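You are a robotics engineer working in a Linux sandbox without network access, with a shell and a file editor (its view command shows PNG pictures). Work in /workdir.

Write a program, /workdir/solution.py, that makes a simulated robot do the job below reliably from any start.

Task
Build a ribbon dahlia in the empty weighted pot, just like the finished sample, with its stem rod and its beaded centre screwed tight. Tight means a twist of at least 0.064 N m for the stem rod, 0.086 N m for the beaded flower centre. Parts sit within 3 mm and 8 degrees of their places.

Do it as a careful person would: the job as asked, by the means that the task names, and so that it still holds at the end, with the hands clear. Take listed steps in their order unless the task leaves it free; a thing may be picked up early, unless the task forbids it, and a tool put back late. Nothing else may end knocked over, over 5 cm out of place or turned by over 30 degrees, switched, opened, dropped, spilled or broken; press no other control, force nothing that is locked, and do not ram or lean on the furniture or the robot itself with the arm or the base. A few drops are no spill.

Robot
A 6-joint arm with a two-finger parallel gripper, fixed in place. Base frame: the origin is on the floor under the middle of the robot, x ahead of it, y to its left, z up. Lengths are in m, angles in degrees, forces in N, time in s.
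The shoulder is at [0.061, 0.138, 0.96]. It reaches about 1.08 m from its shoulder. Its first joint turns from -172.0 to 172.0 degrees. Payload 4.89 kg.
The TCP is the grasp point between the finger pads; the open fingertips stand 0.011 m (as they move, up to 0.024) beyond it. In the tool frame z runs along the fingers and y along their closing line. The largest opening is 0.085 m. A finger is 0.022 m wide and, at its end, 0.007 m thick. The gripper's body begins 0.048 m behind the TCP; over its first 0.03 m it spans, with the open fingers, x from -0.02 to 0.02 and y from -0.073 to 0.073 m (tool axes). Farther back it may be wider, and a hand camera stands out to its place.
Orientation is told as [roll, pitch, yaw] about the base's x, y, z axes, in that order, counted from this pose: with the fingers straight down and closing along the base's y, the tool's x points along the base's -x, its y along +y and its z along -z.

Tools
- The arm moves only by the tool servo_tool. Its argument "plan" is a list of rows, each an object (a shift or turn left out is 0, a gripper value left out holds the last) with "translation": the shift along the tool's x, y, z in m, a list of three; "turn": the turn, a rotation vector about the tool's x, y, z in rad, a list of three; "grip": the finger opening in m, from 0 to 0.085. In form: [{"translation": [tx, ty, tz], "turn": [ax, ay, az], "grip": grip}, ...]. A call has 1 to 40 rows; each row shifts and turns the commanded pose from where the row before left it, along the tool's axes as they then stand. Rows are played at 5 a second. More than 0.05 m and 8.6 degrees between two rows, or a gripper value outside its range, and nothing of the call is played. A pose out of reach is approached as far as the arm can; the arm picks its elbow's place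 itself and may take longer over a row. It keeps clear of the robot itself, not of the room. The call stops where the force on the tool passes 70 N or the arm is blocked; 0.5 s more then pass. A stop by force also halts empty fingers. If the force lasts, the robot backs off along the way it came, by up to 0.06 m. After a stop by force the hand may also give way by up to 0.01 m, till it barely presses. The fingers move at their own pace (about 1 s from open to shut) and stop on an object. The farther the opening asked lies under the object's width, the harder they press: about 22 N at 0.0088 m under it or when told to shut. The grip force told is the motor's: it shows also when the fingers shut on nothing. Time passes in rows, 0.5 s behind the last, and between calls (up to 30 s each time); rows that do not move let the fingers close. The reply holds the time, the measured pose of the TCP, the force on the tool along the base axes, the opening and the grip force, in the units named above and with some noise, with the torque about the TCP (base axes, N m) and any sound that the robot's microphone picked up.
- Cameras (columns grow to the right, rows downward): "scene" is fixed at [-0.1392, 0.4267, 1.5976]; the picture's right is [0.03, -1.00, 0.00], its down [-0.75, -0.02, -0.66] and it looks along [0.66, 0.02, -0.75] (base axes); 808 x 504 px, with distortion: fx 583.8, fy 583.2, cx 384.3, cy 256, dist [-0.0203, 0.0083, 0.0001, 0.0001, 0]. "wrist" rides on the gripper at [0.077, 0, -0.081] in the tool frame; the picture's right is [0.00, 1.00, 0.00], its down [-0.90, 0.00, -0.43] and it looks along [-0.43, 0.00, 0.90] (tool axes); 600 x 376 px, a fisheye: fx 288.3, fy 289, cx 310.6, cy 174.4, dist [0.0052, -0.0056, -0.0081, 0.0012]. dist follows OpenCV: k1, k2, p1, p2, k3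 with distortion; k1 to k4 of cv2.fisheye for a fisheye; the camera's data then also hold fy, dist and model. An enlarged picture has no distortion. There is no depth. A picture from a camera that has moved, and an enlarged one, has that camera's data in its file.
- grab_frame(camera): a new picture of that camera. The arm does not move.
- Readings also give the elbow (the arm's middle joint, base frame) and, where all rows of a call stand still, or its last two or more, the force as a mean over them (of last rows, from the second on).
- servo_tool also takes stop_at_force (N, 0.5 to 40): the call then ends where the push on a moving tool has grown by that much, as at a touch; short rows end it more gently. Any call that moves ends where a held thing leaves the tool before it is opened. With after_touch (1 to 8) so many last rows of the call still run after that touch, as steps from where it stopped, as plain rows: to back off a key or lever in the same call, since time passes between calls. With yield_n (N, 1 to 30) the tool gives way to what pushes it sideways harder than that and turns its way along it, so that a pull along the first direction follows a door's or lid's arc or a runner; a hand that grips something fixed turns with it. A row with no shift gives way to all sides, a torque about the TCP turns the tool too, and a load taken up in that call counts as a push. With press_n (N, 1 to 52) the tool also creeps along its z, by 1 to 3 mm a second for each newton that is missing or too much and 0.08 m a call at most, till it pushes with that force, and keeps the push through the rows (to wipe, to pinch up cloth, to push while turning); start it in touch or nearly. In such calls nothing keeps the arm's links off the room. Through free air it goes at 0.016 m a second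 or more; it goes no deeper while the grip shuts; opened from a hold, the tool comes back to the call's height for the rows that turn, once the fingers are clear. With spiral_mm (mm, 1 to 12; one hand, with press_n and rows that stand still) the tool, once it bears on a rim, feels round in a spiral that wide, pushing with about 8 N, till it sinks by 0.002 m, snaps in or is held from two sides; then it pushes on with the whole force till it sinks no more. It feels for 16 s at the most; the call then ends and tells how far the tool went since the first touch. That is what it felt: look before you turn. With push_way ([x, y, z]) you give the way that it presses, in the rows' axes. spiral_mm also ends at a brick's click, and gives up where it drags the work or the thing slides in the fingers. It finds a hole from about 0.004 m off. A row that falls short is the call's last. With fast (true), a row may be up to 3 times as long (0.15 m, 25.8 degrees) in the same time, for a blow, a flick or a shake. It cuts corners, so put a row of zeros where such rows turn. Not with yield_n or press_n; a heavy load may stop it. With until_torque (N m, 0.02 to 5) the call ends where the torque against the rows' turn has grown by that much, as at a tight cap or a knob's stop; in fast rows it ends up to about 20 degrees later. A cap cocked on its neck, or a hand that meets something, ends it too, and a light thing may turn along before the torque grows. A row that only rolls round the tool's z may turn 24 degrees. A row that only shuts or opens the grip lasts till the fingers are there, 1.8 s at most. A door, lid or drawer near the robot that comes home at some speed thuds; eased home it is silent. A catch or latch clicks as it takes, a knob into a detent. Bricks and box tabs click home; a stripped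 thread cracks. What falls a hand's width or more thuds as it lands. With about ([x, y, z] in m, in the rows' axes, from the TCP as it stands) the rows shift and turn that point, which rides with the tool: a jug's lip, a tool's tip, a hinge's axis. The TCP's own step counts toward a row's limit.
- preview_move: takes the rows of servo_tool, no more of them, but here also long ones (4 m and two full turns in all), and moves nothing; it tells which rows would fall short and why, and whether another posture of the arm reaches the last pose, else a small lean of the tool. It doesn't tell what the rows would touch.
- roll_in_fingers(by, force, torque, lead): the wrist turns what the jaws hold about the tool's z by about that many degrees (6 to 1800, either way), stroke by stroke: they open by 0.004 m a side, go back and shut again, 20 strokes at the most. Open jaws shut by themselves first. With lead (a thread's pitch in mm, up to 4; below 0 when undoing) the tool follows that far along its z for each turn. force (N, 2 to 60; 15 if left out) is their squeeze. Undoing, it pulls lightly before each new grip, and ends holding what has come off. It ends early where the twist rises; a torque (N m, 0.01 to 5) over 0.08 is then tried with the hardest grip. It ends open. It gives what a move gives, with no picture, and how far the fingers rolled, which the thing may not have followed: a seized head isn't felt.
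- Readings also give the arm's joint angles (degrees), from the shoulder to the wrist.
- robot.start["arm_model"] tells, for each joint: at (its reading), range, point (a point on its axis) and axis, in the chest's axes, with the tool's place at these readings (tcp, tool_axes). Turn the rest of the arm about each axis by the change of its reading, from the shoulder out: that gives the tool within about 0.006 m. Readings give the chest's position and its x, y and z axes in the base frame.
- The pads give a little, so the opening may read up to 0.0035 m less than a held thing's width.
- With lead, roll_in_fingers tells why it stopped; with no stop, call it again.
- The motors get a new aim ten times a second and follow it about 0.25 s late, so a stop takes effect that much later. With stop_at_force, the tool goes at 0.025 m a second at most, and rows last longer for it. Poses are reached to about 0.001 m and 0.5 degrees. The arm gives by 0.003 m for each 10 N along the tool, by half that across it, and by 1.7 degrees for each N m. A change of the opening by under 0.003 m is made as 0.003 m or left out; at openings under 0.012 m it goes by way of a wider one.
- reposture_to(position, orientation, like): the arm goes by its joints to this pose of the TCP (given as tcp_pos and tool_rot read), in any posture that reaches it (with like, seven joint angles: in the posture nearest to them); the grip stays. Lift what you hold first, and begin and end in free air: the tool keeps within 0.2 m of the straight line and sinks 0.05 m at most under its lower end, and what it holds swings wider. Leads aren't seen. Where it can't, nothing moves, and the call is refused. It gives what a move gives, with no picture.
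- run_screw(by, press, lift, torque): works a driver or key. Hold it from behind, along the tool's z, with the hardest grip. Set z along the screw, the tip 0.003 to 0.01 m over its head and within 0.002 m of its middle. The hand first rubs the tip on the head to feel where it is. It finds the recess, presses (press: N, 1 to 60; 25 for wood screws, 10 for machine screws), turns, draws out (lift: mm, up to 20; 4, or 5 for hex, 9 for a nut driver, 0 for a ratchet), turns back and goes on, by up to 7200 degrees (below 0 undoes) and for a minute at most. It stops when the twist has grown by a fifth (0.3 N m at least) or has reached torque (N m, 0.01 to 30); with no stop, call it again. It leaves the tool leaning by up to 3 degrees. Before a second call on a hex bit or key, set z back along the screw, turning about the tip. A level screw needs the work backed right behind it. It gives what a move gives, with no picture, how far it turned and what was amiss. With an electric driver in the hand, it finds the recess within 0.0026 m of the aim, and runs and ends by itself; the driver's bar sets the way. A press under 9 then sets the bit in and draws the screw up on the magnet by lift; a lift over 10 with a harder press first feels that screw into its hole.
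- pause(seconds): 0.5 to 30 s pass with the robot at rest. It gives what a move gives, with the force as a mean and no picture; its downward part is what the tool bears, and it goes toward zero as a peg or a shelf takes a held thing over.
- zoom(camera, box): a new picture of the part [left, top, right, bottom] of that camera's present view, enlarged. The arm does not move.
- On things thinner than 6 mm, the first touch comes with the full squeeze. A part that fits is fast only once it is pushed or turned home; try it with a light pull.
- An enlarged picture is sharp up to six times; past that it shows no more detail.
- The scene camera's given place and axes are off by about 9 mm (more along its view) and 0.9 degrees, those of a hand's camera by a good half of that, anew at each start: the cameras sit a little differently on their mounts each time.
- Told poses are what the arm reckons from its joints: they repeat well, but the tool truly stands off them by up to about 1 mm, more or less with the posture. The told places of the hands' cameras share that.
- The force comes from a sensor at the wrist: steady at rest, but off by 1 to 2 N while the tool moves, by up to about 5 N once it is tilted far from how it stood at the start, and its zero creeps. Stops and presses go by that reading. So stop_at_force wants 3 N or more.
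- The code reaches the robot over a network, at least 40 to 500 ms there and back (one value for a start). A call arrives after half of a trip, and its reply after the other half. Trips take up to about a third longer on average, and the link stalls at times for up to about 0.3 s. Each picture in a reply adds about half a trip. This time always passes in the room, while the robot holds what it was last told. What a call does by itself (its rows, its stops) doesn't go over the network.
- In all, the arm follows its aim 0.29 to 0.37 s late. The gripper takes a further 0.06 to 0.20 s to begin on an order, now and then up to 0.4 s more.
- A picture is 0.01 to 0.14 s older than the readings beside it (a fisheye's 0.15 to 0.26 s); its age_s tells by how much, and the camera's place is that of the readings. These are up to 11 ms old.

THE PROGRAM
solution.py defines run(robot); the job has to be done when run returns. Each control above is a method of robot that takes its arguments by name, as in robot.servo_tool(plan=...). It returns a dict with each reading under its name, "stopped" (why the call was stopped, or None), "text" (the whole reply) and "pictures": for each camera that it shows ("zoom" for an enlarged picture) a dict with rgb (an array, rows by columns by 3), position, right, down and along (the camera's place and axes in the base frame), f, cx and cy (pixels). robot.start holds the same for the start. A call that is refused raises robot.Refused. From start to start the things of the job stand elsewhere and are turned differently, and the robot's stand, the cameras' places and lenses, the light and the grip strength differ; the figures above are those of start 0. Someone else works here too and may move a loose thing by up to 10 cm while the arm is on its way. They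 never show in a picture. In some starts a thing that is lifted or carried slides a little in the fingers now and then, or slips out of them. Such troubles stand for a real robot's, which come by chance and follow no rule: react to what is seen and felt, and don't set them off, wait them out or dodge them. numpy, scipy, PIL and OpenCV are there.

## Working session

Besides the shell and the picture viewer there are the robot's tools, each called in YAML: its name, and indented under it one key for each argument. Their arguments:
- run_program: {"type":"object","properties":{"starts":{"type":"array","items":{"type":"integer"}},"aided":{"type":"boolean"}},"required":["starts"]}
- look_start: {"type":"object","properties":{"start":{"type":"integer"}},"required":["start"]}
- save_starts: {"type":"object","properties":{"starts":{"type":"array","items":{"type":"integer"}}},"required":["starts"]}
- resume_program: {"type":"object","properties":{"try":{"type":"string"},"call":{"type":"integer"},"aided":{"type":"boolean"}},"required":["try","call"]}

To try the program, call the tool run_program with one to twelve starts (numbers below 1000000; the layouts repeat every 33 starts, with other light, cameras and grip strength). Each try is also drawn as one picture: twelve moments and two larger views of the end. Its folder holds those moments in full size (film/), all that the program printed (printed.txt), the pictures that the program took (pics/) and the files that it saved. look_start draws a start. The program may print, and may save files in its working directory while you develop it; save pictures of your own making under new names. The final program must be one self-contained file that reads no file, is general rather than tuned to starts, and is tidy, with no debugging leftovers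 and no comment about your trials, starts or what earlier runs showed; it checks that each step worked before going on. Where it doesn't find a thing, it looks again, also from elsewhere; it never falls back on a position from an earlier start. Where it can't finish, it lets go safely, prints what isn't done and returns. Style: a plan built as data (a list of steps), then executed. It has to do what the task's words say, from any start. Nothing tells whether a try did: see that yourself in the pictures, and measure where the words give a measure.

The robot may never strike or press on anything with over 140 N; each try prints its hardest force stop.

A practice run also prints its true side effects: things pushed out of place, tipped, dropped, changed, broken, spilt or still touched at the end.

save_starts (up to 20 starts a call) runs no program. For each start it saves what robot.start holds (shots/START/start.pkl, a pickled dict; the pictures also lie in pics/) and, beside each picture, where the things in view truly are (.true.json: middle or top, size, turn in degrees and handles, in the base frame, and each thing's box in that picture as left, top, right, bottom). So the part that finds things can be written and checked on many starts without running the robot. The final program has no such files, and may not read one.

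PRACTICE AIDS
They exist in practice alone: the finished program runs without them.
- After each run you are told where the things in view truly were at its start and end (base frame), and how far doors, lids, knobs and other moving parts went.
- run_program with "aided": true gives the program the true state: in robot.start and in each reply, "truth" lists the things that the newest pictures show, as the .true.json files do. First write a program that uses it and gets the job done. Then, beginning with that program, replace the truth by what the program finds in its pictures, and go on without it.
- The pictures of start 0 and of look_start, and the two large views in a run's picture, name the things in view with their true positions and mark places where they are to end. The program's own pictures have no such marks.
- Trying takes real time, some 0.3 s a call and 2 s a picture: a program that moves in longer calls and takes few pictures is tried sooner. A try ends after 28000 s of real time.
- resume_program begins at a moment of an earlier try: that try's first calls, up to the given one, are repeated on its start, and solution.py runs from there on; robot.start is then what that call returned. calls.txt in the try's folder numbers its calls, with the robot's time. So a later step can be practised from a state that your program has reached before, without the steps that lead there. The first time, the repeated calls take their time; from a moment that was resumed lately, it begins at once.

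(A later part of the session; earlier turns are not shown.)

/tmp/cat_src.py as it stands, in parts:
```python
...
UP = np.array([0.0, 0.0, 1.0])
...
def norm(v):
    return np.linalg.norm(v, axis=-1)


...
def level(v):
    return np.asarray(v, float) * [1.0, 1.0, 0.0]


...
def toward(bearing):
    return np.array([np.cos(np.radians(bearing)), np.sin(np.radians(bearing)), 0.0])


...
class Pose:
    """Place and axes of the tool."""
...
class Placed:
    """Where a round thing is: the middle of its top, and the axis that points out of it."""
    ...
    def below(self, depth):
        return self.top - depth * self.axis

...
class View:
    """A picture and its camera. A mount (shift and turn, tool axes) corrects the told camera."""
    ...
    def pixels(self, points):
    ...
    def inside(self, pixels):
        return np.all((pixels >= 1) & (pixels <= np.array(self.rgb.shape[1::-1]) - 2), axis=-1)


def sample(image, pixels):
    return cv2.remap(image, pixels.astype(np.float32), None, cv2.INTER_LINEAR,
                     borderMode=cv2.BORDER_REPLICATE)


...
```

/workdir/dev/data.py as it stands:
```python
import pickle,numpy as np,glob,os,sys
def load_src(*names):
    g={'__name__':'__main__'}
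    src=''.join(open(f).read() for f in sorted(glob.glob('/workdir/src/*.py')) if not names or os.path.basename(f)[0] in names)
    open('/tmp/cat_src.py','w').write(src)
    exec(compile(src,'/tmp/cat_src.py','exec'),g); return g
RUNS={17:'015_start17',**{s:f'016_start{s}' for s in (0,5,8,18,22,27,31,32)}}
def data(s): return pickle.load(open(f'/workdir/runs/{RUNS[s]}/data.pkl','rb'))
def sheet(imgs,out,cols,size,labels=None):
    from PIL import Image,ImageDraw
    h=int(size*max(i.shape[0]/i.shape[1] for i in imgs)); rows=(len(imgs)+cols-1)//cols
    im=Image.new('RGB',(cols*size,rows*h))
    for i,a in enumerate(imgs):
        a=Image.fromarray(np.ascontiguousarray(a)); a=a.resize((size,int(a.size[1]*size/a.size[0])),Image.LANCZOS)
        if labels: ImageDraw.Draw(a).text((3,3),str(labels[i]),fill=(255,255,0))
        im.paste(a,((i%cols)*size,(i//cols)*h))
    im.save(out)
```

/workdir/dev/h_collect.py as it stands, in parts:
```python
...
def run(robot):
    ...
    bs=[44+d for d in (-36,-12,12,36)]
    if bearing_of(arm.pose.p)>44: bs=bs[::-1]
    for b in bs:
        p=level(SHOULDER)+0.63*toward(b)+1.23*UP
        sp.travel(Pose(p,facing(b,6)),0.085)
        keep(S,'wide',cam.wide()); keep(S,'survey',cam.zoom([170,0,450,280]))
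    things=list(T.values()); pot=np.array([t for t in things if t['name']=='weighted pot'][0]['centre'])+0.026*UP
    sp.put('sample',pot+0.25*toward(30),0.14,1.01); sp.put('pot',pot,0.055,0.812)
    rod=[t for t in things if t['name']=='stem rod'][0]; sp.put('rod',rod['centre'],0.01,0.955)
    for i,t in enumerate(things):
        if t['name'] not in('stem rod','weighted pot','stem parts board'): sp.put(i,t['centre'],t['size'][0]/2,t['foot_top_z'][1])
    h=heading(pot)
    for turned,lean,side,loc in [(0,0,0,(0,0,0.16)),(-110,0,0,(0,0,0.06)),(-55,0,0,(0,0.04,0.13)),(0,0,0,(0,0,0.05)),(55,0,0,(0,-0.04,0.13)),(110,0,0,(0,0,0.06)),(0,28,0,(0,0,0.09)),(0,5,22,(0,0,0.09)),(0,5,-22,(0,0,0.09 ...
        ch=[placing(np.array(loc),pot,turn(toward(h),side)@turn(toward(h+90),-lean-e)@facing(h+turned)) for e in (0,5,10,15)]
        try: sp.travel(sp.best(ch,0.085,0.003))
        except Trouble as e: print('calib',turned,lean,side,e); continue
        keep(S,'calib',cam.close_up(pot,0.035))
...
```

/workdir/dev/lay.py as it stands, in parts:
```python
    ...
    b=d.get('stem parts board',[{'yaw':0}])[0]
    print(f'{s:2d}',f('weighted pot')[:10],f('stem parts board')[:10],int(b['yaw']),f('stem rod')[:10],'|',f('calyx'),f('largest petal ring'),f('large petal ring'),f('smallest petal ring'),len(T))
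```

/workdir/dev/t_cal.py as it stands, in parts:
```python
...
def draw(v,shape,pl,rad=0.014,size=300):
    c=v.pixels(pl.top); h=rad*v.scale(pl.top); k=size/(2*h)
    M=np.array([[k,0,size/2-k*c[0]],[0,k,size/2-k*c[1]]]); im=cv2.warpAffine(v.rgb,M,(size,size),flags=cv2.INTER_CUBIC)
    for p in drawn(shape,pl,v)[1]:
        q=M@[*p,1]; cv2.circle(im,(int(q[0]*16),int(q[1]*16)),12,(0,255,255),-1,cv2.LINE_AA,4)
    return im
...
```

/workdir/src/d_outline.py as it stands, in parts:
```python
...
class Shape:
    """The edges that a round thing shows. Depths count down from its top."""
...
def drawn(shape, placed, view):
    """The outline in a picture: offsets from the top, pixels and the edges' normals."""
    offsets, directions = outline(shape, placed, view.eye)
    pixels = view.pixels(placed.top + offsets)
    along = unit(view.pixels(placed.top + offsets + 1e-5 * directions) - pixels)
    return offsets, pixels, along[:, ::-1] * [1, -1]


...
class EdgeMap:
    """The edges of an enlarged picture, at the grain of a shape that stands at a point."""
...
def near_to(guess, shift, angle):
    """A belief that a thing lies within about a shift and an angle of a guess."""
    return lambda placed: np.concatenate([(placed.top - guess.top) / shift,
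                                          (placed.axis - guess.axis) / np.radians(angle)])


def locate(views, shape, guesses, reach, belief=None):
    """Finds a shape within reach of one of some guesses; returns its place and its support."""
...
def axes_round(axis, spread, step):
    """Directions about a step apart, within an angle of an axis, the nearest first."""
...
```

View /workdir/view/a.png

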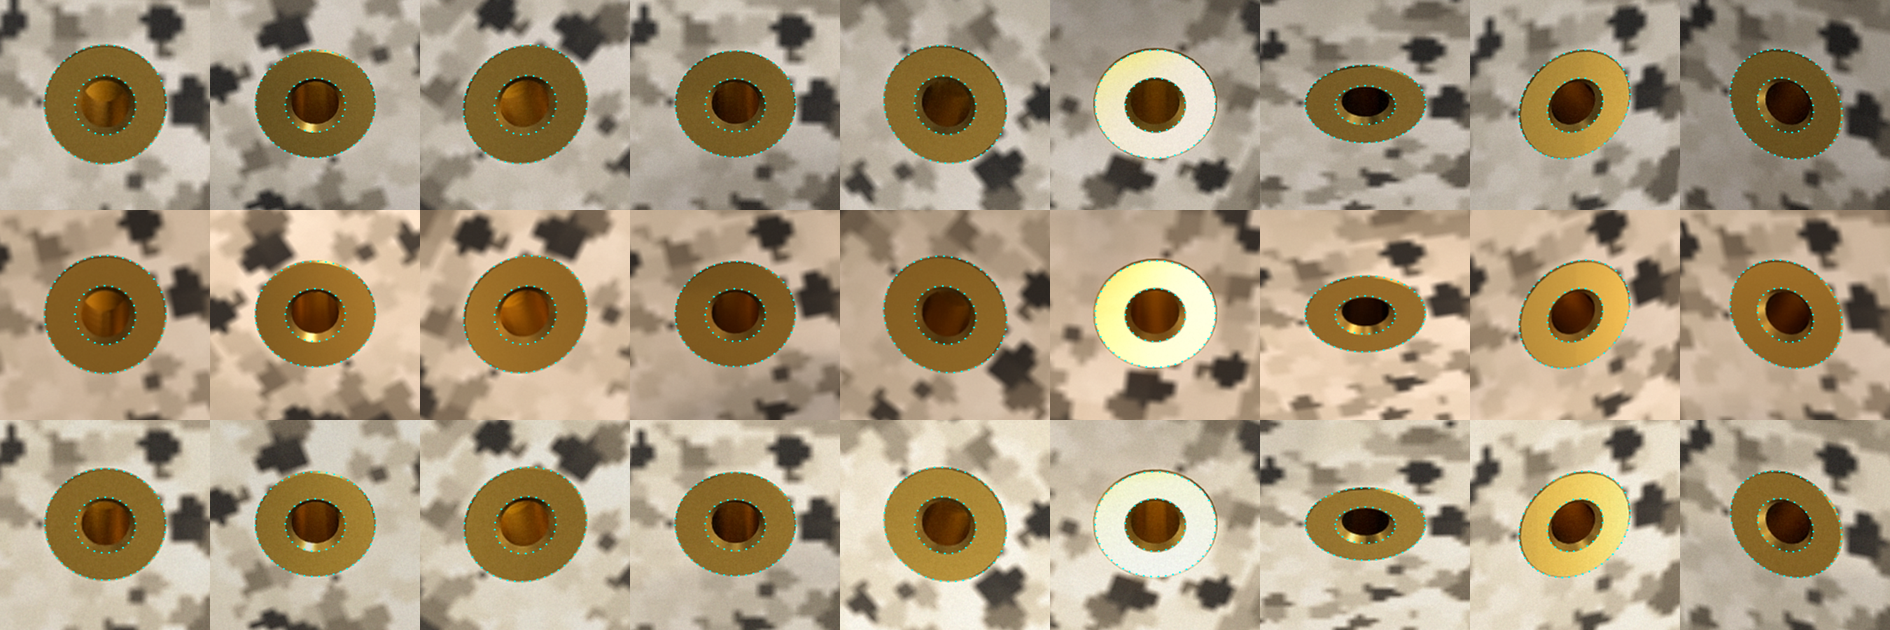

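```bash
cd /workdir/dev; cat > t_parts.py <<'E'
from t_cal import *
import sys
M=pickle.load(open('mounts.pkl','rb'))
BORE=(0.0034,0.0006)
SH={'stem sleeve':Shape(rims=((0.0064,0.0002),BORE),sides=((0.0065,0.002,0.021),),arcs=((0.0065,0.0215),)),
 'leaf collar':Shape(rims=((0.0069,0.0002),BORE),sides=((0.007,0.002,0.008),)),
 'calyx':Shape(rims=((0.0079,0.0002),BORE)),
 'ring':Shape(rims=((0.0079,0.0002),BORE),sides=((0.008,0.002,0.008),)),
 'beaded flower centre':Shape(balls=((0.0122,0.0125),),arcs=((0.01,0.028),),grain=0.001)}
H={'stem sleeve':0.022,'leaf collar':0.014,'calyx':0.015,'ring':0.013,'beaded flower centre':0.028}
rng=np.random.default_rng(0); im=[];lb=[]
for s in map(int,sys.argv[1:]):
    S,things,_=data(s); m,P=M[s]; pot=np.array([t for t in things if t['name']=='weighted pot'][0]['centre'])+0.026*UP
    for t in things:
        n='ring' if 'ring' in t['name'] else t['name']
        if n not in SH: continue
        vs=[View(p,Pose(tp,tR),m) for tag,p,tp,tR in S if tag[0]=='part' and tag[2]==t['centre']]
        c=np.array(t['centre']); g=level(c+rng.normal(0,0.004,3))+UP*(0.775+H[n])
        t0=time.time(); pl,su=locate(vs,SH[n],[Placed(g,a) for a in axes_round(UP,66,11)],0.02)
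        mid=pl.below(H[n]-t['size'][2]/2)
        print(s,t['name'][:12].ljust(12),'sup %.2f'%su,'err',np.round((mid-c-level(P-pot))*1e3,1),'tilt %.1f'%pl.tilt,t['tilt'],'t %.1f'%(time.time()-t0))
        for v in vs: im.append(draw(v,SH[n],pl,0.022)); lb.append(t['name'])
sheet(im,'../view/a.png',8,240,lb)
E
python t_parts.py 17 8
```

```text
17 [-9.8 -1.4  0.2] [ 0.49 -0.5   0.06] [-0.9 -0.6  0.5] 0.113 [0.95, 0.89, 0.89, 0.87, 0.96, 0.95, 0.87, 0.94, 0.89]
0 [-6.9 -3.4  9.9] [-0.61 -0.1  -0.11] [-1.5 -0.1  0.1] 0.093 [0.93, 0.89, 0.89, 0.91, 0.96, 0.95, 0.85, 0.93, 0.89]
5 [ 3.2 -0.1  1.5] [-0.24  0.01  0.05] [1.2 0.9 0.3] 0.113 [0.9, 0.88, 0.9, 0.86, 0.95, 0.85, 0.83, 0.91, 0.89]
8 [4.7 3.9 5.6] [-0.34  0.47  0.02] [-0.9 -0.3  0.2] 0.081 [0.92, 0.88, 0.87, 0.82, 0.95, 0.94, 0.8, 0.91, 0.84]
18 [ 4.1  1.9 -3.8] [ 0.25 -0.61 -0.52] [1.  0.3 0.1] 0.158 [0.91, 0.87, 0.88, 0.84, 0.95, 0.91, 0.8, 0.92, 0.87]
22 [-0.  -0.3 -1.9] [ 0.21 -0.   -0.2 ] [ 0.4 -0.  -0.1] 0.133 [0.91, 0.88, 0.88, 0.85, 0.96, 0.92, 0.81, 0.91, 0.85]
27 [-7.8  2.2  5.1] [-0.11 -0.62 -0.28] [-1.3  0.   0.2] 0.098 [0.91, 0.89, 0.9, 0.9, 0.94, 0.94, 0.84, 0.95, 0.9]
31 [ 0.9  0.7 -0.9] [0.11 0.14 0.22] [-1.   1.   0.4] 0.095 [0.93, 0.88, 0.9, 0.9, 0.96, 0.93, 0.83, 0.93, 0.89]
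32 [-2.8 -3.5  2.9] [-0.01  0.11 -0.06] [-0.1 -0.5 -0. ] 0.097 [0.95, 0.89, 0.9, 0.9, 0.96, 0.87, 0.82, 0.9, 0.87]
0.7771084308624268
17 beaded flowe sup 0.77 err [ 0.8 -0.   2.4] tilt 8.8 0 t 0.5
17 leaf collar  sup 0.91 err [ 0.5 -0.5  1. ] tilt 1.2 0 t 0.8
17 leaf collar  sup 0.91 err [0.2 0.1 0.5] tilt 0.8 0 t 0.9
17 small petal  sup 0.94 err [-0.3 -0.5  1.3] tilt 1.2 0 t 0.8
17 stem sleeve  sup 0.95 err [ 0.7 -0.   0.6] tilt 0.1 0 t 0.9
17 medium petal sup 0.92 err [-0.9  0.3  0.9] tilt 1.3 0 t 0.8
17 stem sleeve  sup 0.95 err [0.1 0.  0. ] tilt 0.4 0 t 0.8
17 large petal  sup 0.97 err [0.7 0.  0.6] tilt 2.4 0 t 0.7
17 calyx        sup 0.91 err [ 0.8 -0.7  0.3] tilt 9.9 11 t 0.7
17 smallest pet sup 0.89 err [ 1.6 -0.5  1.8] tilt 53.9 56 t 0.8
17 largest peta sup 0.96 err [0.8 0.6 0.1] tilt 19.5 21 t 0.8
8 beaded flowe sup 0.77 err [0.3 0.  1.8] tilt 1.0 0 t 0.4
8 leaf collar  sup 0.91 err [ 0.9 -0.7 -0.3] tilt 1.1 0 t 0.7
8 leaf collar  sup 0.92 err [ 0.4 -0.2  0.5] tilt 0.6 0 t 0.7
8 small petal  sup 0.95 err [0.  0.1 0.4] tilt 0.6 0 t 0.8
8 stem sleeve  sup 0.96 err [ 0.5 -0.7  0.4] tilt 0.4 0 t 0.8
8 medium petal sup 0.92 err [-1.   0.1  0.6] tilt 0.4 0 t 0.7
8 stem sleeve  sup 0.96 err [ 0.6 -0.1  0. ] tilt 0.2 0 t 0.8
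8 calyx        sup 0.83 err [-0.4 -0.8  0.4] tilt 21.8 23 t 0.7
8 large petal  sup 0.96 err [ 0.2 -1.   0.8] tilt 2.9 0 t 0.8
8 smallest pet sup 0.90 err [-0.7  0.3 -0.3] tilt 62.8 63 t 0.7
8 largest peta sup 0.96 err [ 0.8 -0.5 -0.4] tilt 0.9 0 t 0.7
```

View /workdir/view/a.png

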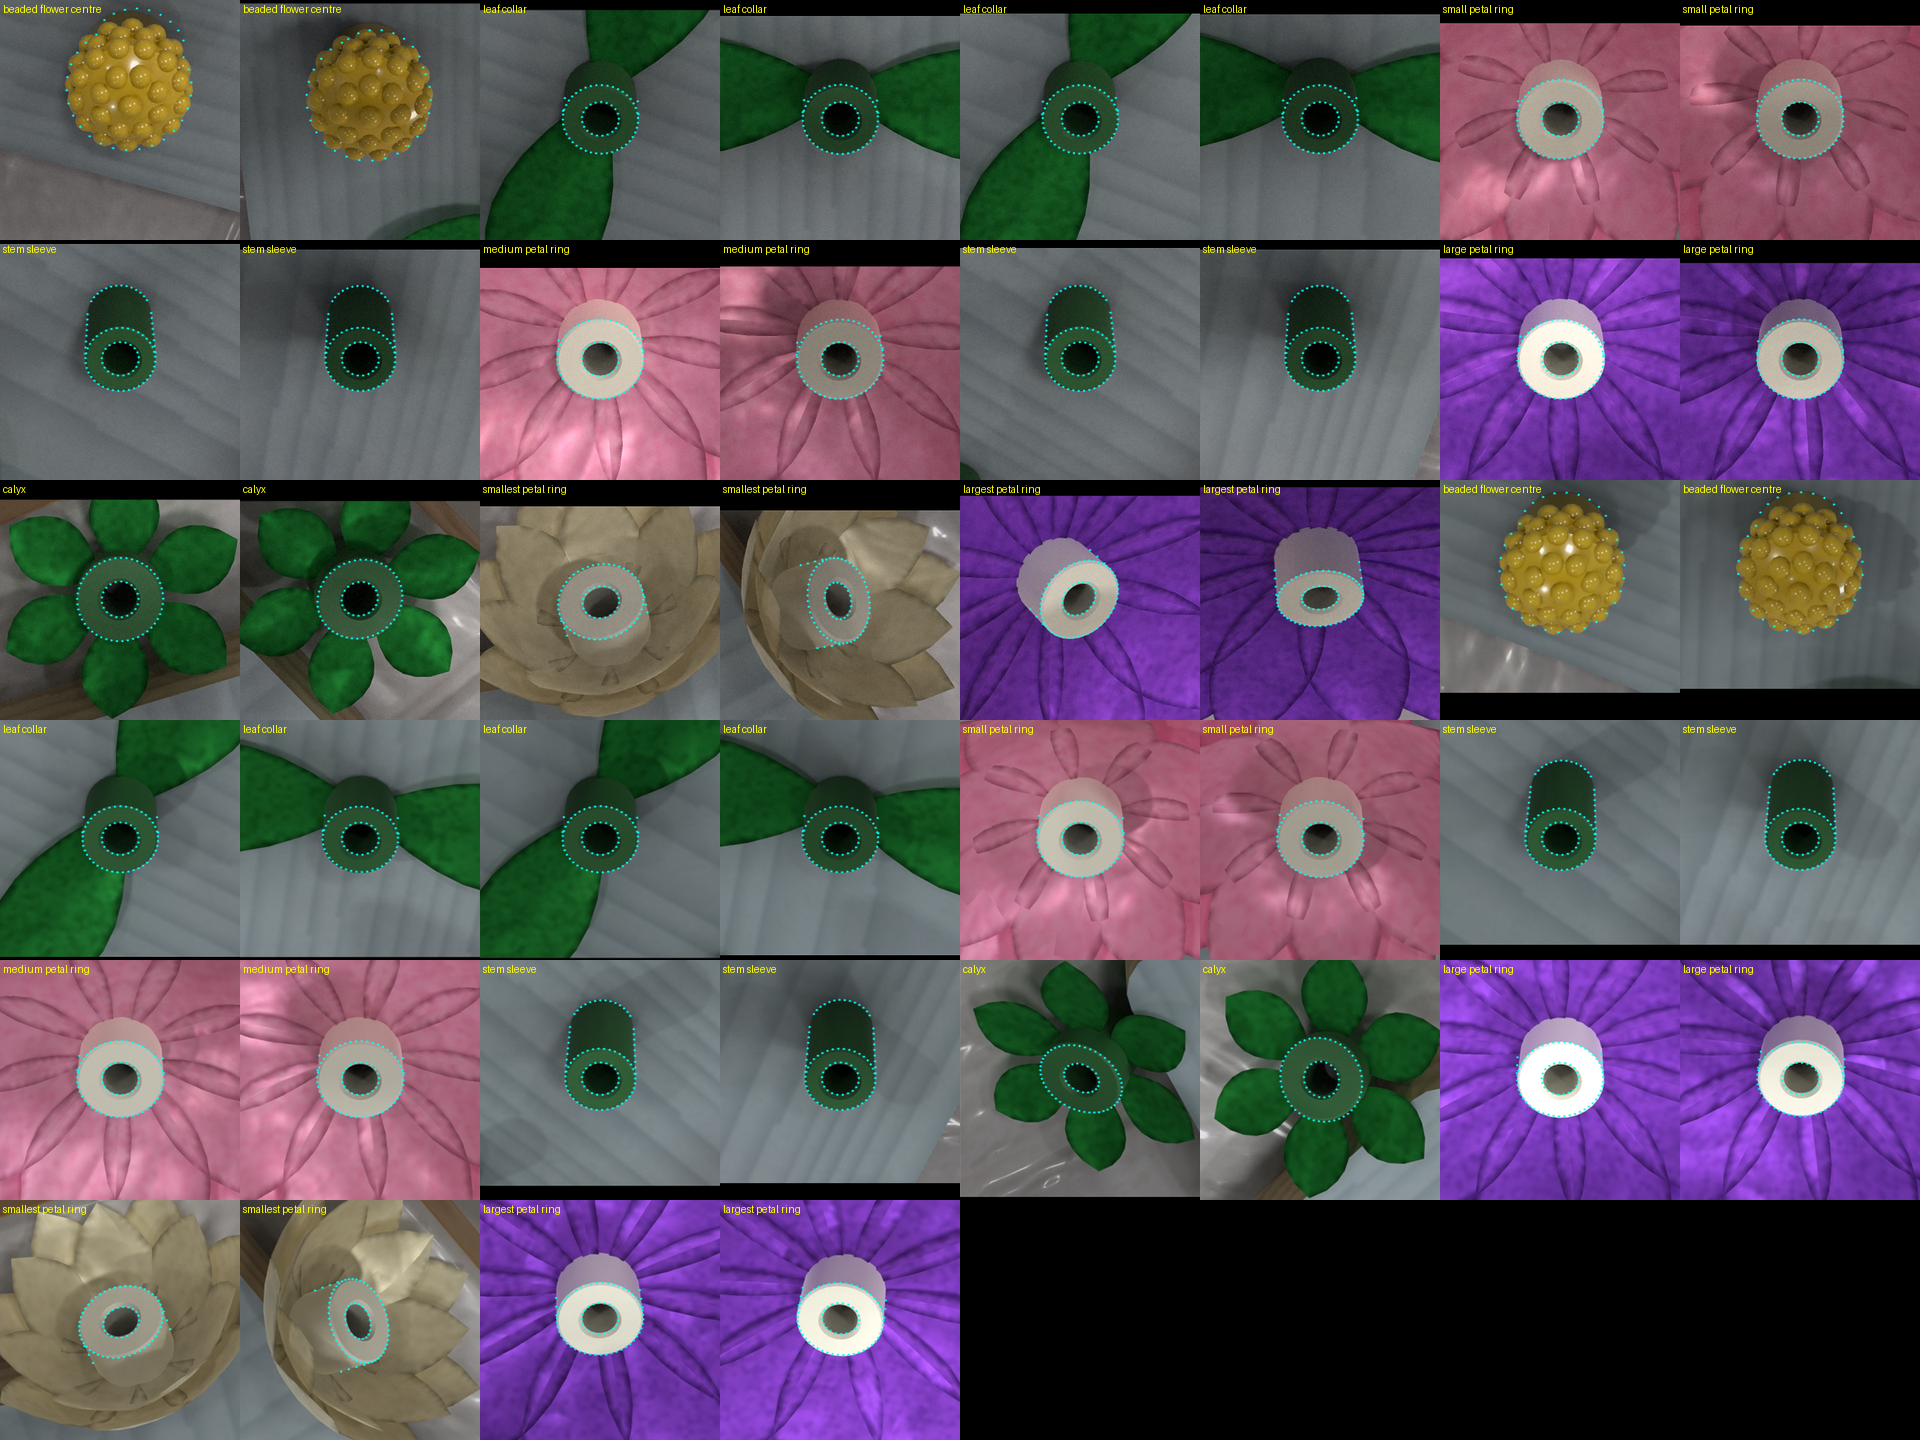

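```bash
cd /workdir/dev; cat > t_dims.py <<'E'
from data import *
globals().update(load_src())
M=pickle.load(open('mounts.pkl','rb'))
BORE=(0.0034,0.0006)
def cases(name):
    for s in RUNS:
        S,things,_=data(s); m,P=M[s]; pot=np.array([t for t in things if t['name']=='weighted pot'][0]['centre'])+0.026*UP
        for t in things:
            if t['name']==name and t['tilt']==0:
                yield t,[View(p,Pose(tp,tR),m) for tag,p,tp,tR in S if tag[0]=='part' and tag[2]==t['centre']],np.array(t['centre'])+P-pot
def prof(sets,mk,vals):
    out=[]
    for v in vals:
        sh=mk(v); g=[]
        for maps,pl in sets:
            for e in maps:
                _,px,n=drawn(sh,pl,e.view); h=0.3*e.grain*n
                g.append(np.mean(norm(sample(e.smooth,(px+h)[None])-sample(e.smooth,(px-h)[None]))))
        out.append(np.mean(g))
    out=np.array(out); pk=[i for i in range(1,len(out)-1) if out[i]>out[i-1] and out[i]>=out[i+1]]
    pk.sort(key=lambda i:-out[i]); return [(round(vals[i]*1e3,2),round(float(out[i]),3)) for i in pk[:3]]
if __name__=='__main__':
  for name,r,h in [('stem sleeve',0.0065,0.022),('leaf collar',0.007,0.014),('calyx',0.008,0.015)]+[(k+' petal ring',0.008,0.013) for k in('largest','large','medium','small','smallest')]:
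    sh=Shape(rims=((r-0.0001,0.0002),BORE)); sets=[]; z=[]
    for t,vs,c in cases(name):
        g=Placed(c+(h-t['size'][2]/2)*UP,UP); pl,su=locate(vs,sh,[g],0.005,near_to(g,0.01,0.1)); sets.append(([EdgeMap(v,replace(sh,grain=0.0002),pl.top) for v in vs],pl)); z.append(pl.top[2]-g.top[2])
    print(name,'dz %.2f'%(np.median(z)*1e3))
    print('  outer',prof(sets,lambda v:Shape(rims=((v,0.0002),)),np.arange(r-0.001,r+0.001,0.00004)))
    print('  bore ',prof(sets,lambda v:Shape(rims=((v,0.0006),)),np.arange(0.0025,0.005,0.00004)),prof(sets,lambda v:Shape(rims=((0.0034,v),)),np.arange(-0.001,0.002,0.0001)))
    print('  arc  ',prof(sets,lambda v:Shape(arcs=((r,v),)),np.arange(0.004,0.025,0.0002)))
  sets=[([EdgeMap(v,Shape(grain=0.0006),c) for v in vs],Placed(c+0.014*UP,UP)) for t,vs,c in cases('beaded flower centre')]
  for d in (0.009,0.01,0.011,0.012,0.013): print('ball',d,prof(sets,lambda v:Shape(balls=((v,d),)),np.arange(0.01,0.014,0.0001)))
  print('base',prof(sets,lambda v:Shape(arcs=((v,0.028),)),np.arange(0.007,0.013,0.0001)))
  sets=[]
  for t,vs,c in cases('stem rod'):
    g=Placed(c+0.092*UP,UP); sh=Shape(rims=((0.009,0.162),),sides=((0.003,0.012,0.08),(0.003,0.08,0.14)),grain=0.0005)
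    pl,su=locate(vs,sh,[g],0.003,near_to(g,0.01,0.1)); print(np.round((pl.top-g.top)*1e3,1),round(su,2),end=' | '); sets.append(([EdgeMap(v,sh,pl.top) for v in vs],pl))
  print('\nfoot',prof(sets,lambda v:Shape(rims=((v,0.162),)),np.arange(0.007,0.011,0.0001)),prof(sets,lambda v:Shape(arcs=((0.009,v),)),np.arange(0.15,0.19,0.0002)))
  print('shaft',prof(sets,lambda v:Shape(sides=((v,0.02,0.1),)),np.arange(0.002,0.004,0.00005)),'tip',prof(sets,lambda v:Shape(rims=((v,0.0),)),np.arange(0.001,0.004,0.0001)),prof(sets,lambda v:Shape(arcs=((0.003,v),)),np.arange(-0.003,0.016,0.0002)))
E
python t_dims.py
```

```text
stem sleeve dz 0.14
  outer [(np.float64(6.46), 0.088), (np.float64(7.02), 0.009), (np.float64(7.34), 0.007)]
  bore  [(np.float64(3.22), 0.142), (np.float64(4.18), 0.019), (np.float64(2.54), 0.018)] [(np.float64(0.2), 0.09)]
  arc   [(np.float64(21.6), 0.087), (np.float64(17.6), 0.005), (np.float64(14.6), 0.005)]
leaf collar dz -0.05
  outer [(np.float64(6.96), 0.068), (np.float64(7.88), 0.008), (np.float64(7.8), 0.008)]
  bore  [(np.float64(3.22), 0.116), (np.float64(4.1), 0.013)] [(np.float64(0.1), 0.079)]
  arc   [(np.float64(13.6), 0.055), (np.float64(20.4), 0.006), (np.float64(19.0), 0.006)]
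calyx dz 0.48
  outer [(np.float64(7.96), 0.054), (np.float64(7.52), 0.023), (np.float64(8.88), 0.01)]
  bore  [(np.float64(3.18), 0.133), (np.float64(4.3), 0.021), (np.float64(4.86), 0.003)] [(np.float64(0.0), 0.095)]
  arc   [(np.float64(5.2), 0.026), (np.float64(15.2), 0.012), (np.float64(14.2), 0.012)]
largest petal ring dz -0.21
  outer [(np.float64(8.0), 0.123), (np.float64(8.88), 0.011)]
  bore  [(np.float64(3.22), 0.173), (np.float64(4.22), 0.019)] [(np.float64(0.4), 0.115), (np.float64(-0.9), 0.037)]
  arc   [(np.float64(10.8), 0.102), (np.float64(22.8), 0.009), (np.float64(24.4), 0.008)]
large petal ring dz 0.50
  outer [(np.float64(8.0), 0.123), (np.float64(8.76), 0.011)]
  bore  [(np.float64(3.22), 0.18), (np.float64(4.18), 0.02), (np.float64(2.54), 0.011)] [(np.float64(0.3), 0.12)]
  arc   [(np.float64(10.8), 0.106), (np.float64(13.8), 0.008), (np.float64(17.0), 0.008)]
medium petal ring dz 0.35
  outer [(np.float64(7.92), 0.05), (np.float64(8.76), 0.008)]
  bore  [(np.float64(3.22), 0.153), (np.float64(4.06), 0.016), (np.float64(2.58), 0.014)] [(np.float64(0.3), 0.108)]
  arc   [(np.float64(10.6), 0.045), (np.float64(15.8), 0.006), (np.float64(16.8), 0.005)]
small petal ring dz 0.54
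  outer [(np.float64(7.96), 0.058), (np.float64(8.76), 0.009), (np.float64(8.84), 0.009)]
  bore  [(np.float64(3.22), 0.164), (np.float64(2.66), 0.015), (np.float64(4.82), 0.002)] [(np.float64(0.1), 0.109)]
  arc   [(np.float64(10.6), 0.046), (np.float64(14.2), 0.006), (np.float64(15.0), 0.005)]
smallest petal ring dz 0.56
  outer [(np.float64(8.0), 0.066), (np.float64(8.6), 0.008), (np.float64(8.88), 0.007)]
  bore  [(np.float64(3.26), 0.209), (np.float64(4.18), 0.022), (np.float64(2.74), 0.014)] [(np.float64(0.3), 0.131)]
  arc   [(np.float64(10.6), 0.039), (np.float64(20.0), 0.009), (np.float64(20.8), 0.009)]
ball 0.009 [(np.float64(11.6), 0.061)]
ball 0.01 [(np.float64(11.8), 0.064), (np.float64(10.2), 0.042)]
ball 0.011 [(np.float64(12.1), 0.066)]
ball 0.012 [(np.float64(12.3), 0.065)]
ball 0.013 [(np.float64(12.3), 0.061), (np.float64(10.4), 0.038)]
base [(np.float64(7.2), 0.055), (np.float64(9.0), 0.053), (np.float64(12.5), 0.012)]
[-0.2 -1.2  1.5] 0.79 | [ 0.1 -0.   2.5] 0.75 | [ 0.2 -0.3 -0.2] 0.86 | [ 1.3  0.  -2.9] 0.86 | [0.4 0.5 3. ] 0.82 | [-0.4  0.8 -0.9] 0.84 | [-0.1  0.1  0.9] 0.79 | [-0.2 -0.1  1.2] 0.79 | [-0.   0.2  1. ] 0.81 | 
foot [(np.float64(9.3), 0.123)] [(np.float64(163.0), 0.128), (np.float64(176.8), 0.052), (np.float64(151.4), 0.009)]
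shaft [(np.float64(2.95), 0.09)] tip [(np.float64(2.2), 0.036), (np.float64(3.3), 0.035), (np.float64(2.4), 0.035)] [(np.float64(8.4), 0.072), (np.float64(7.4), 0.054), (np.float64(6.6), 0.051)]
```

```bash
cd /workdir/dev; cat > t_map.py <<'E'
from data import *
globals().update(load_src())
M=pickle.load(open('mounts.pkl','rb'))
def tones(rgb):
    px=rgb.reshape(-1,3)[::7].astype(np.float32); v=px.min(axis=1)
    white=np.median(px[(v>np.quantile(v,0.6))&(px.max(axis=1)<250)],axis=0)
    return cv2.cvtColor(cv2.GaussianBlur(rgb,(0,0),0.8).astype(np.float32)/white,cv2.COLOR_RGB2HSV),white
st={}
for s in RUNS:
    S,things,_=data(s)
    for tag,p,tp,tR in S:
        if tag not in('survey','wide') and tag[0]!='near': continue
        v=View(p,Pose(tp,tR),M[s][0]); hsv,w=tones(v.rgb)
        for t in things:
            if tag[0]=='near' and tag[2]!=t['centre']: continue
            n=t['name']; c=np.array(t['centre'])
            if n=='stem parts board': continue
            r={'weighted pot':0.0505,'stem rod':0.005,'stem sleeve':0.005,'leaf collar':0.005,'calyx':0.006,'beaded flower centre':0.006,'smallest petal ring':0.016}.get(n,0.027)
            if n=='weighted pot': c=c+0.026*UP
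            if n=='stem rod': c=c-0.072*UP
            px=v.pixels(c+r*np.array([toward(a) for a in range(0,360,15)]))
            if not v.inside(px).all() or px[:,1].max()>(215 if v.rgb.shape[0]<400 else 450): continue
            q=sample(hsv,px[None])[0]; q[:,0]=(q[:,0]+40)%360-40 if 'larg' not in n else q[:,0]
            st.setdefault((n,tag if isinstance(tag,str) else tag[0]),[]).append(np.median(q,axis=0))
for k in sorted(st):
    a=np.array(st[k]); print(k[0][:14].ljust(14),k[1].ljust(6),len(a),'H',np.round(np.quantile(a[:,0],[0,.5,1])),'S',np.round(np.quantile(a[:,1],[0,.5,1]),2),'V',np.round(np.quantile(a[:,2],[0,.5,1]),2))
im=[]
for s in (0,8,18,27):
    S,things,_=data(s)
    for tag,p,tp,tR in [x for x in S if x[0]=='survey'][1:3]:
        hsv,w=tones(p['rgb']); im.append(p['rgb']); h=hsv.copy(); h[...,1]=np.clip(h[...,1]*2.5,0,1); h[...,2]=np.clip(h[...,2],0,1); im.append((cv2.cvtColor(h,cv2.COLOR_HSV2RGB)*255).astype(np.uint8))
sheet(im,'../view/a.png',4,480)
E
python t_map.py
```

```text
beaded flower  near   9 H [46. 48. 49.] S [0.66 0.7  0.72] V [1.27 1.33 1.43]
beaded flower  survey 18 H [47. 48. 49.] S [0.64 0.68 0.7 ] V [1.02 1.21 1.36]
beaded flower  wide   32 H [ 46.  47. 197.] S [0.27 0.64 0.68] V [0.01 1.09 1.27]
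calyx          near   9 H [120. 123. 127.] S [0.38 0.44 0.58] V [0.46 0.48 0.66]
calyx          survey 18 H [125. 129. 130.] S [0.41 0.53 0.69] V [0.41 0.49 0.66]
calyx          wide   31 H [124. 129. 133.] S [0.4  0.5  0.58] V [0.01 0.56 0.65]
large petal ri near   8 H [271. 272. 273.] S [0.68 0.69 0.69] V [0.88 0.9  0.93]
large petal ri survey 15 H [267. 269. 270.] S [0.68 0.69 0.7 ] V [0.92 0.98 1.01]
large petal ri wide   32 H [267. 269. 272.] S [0.65 0.68 0.69] V [0.94 1.   1.18]
largest petal  near   8 H [267. 268. 270.] S [0.67 0.69 0.71] V [0.8  0.88 0.99]
largest petal  survey 13 H [267. 269. 271.] S [0.68 0.69 0.7 ] V [0.9  0.95 1.08]
largest petal  wide   26 H [268. 269. 271.] S [0.54 0.68 0.7 ] V [0.91 1.   1.12]
leaf collar    near   18 H [124. 126. 129.] S [0.44 0.47 0.51] V [0.47 0.55 0.63]
leaf collar    survey 36 H [125. 129. 132.] S [0.4  0.47 0.54] V [0.34 0.44 0.62]
leaf collar    wide   66 H [126. 132. 140.] S [0.31 0.44 0.5 ] V [0.13 0.46 0.6 ]
medium petal r near   8 H [-23. -21. -20.] S [0.35 0.37 0.38] V [1.2  1.25 1.28]
medium petal r survey 17 H [-25. -23. -20.] S [0.34 0.38 0.4 ] V [1.   1.14 1.31]
medium petal r wide   36 H [-29. -22. -20.] S [0.33 0.39 0.41] V [0.99 1.1  1.33]
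small petal ri near   8 H [-20. -18. -17.] S [0.41 0.43 0.43] V [1.12 1.18 1.24]
small petal ri survey 16 H [-23. -21. -19.] S [0.4  0.42 0.44] V [0.86 1.01 1.17]
small petal ri wide   36 H [-26. -22.   0.] S [0.01 0.38 0.42] V [0.   0.95 1.1 ]
smallest petal near   9 H [40. 42. 48.] S [0.26 0.28 0.33] V [0.72 0.87 1.05]
smallest petal survey 17 H [47. 49. 50.] S [0.2  0.23 0.25] V [0.8  0.91 1.  ]
smallest petal wide   28 H [43. 48. 51.] S [0.17 0.21 0.25] V [0.75 0.87 1.  ]
stem rod       near   9 H [44. 45. 48.] S [0.52 0.59 0.62] V [1.04 1.12 1.38]
stem rod       survey 18 H [43. 44. 45.] S [0.59 0.62 0.65] V [0.62 0.76 0.85]
stem rod       wide   36 H [ 0. 44. 67.] S [0.   0.41 0.54] V [0.   0.61 0.81]
stem sleeve    near   18 H [125. 128. 131.] S [0.44 0.46 0.47] V [0.4  0.45 0.54]
stem sleeve    survey 39 H [126. 130. 134.] S [0.38 0.44 0.48] V [0.31 0.37 0.55]
stem sleeve    wide   69 H [127. 135. 144.] S [0.26 0.34 0.41] V [0.35 0.44 0.59]
weighted pot   survey 15 H [15. 17. 18.] S [0.26 0.43 0.46] V [0.89 1.   1.14]
weighted pot   wide   36 H [16. 18. 57.] S [0.06 0.28 0.36] V [0.94 1.05 1.36]
```

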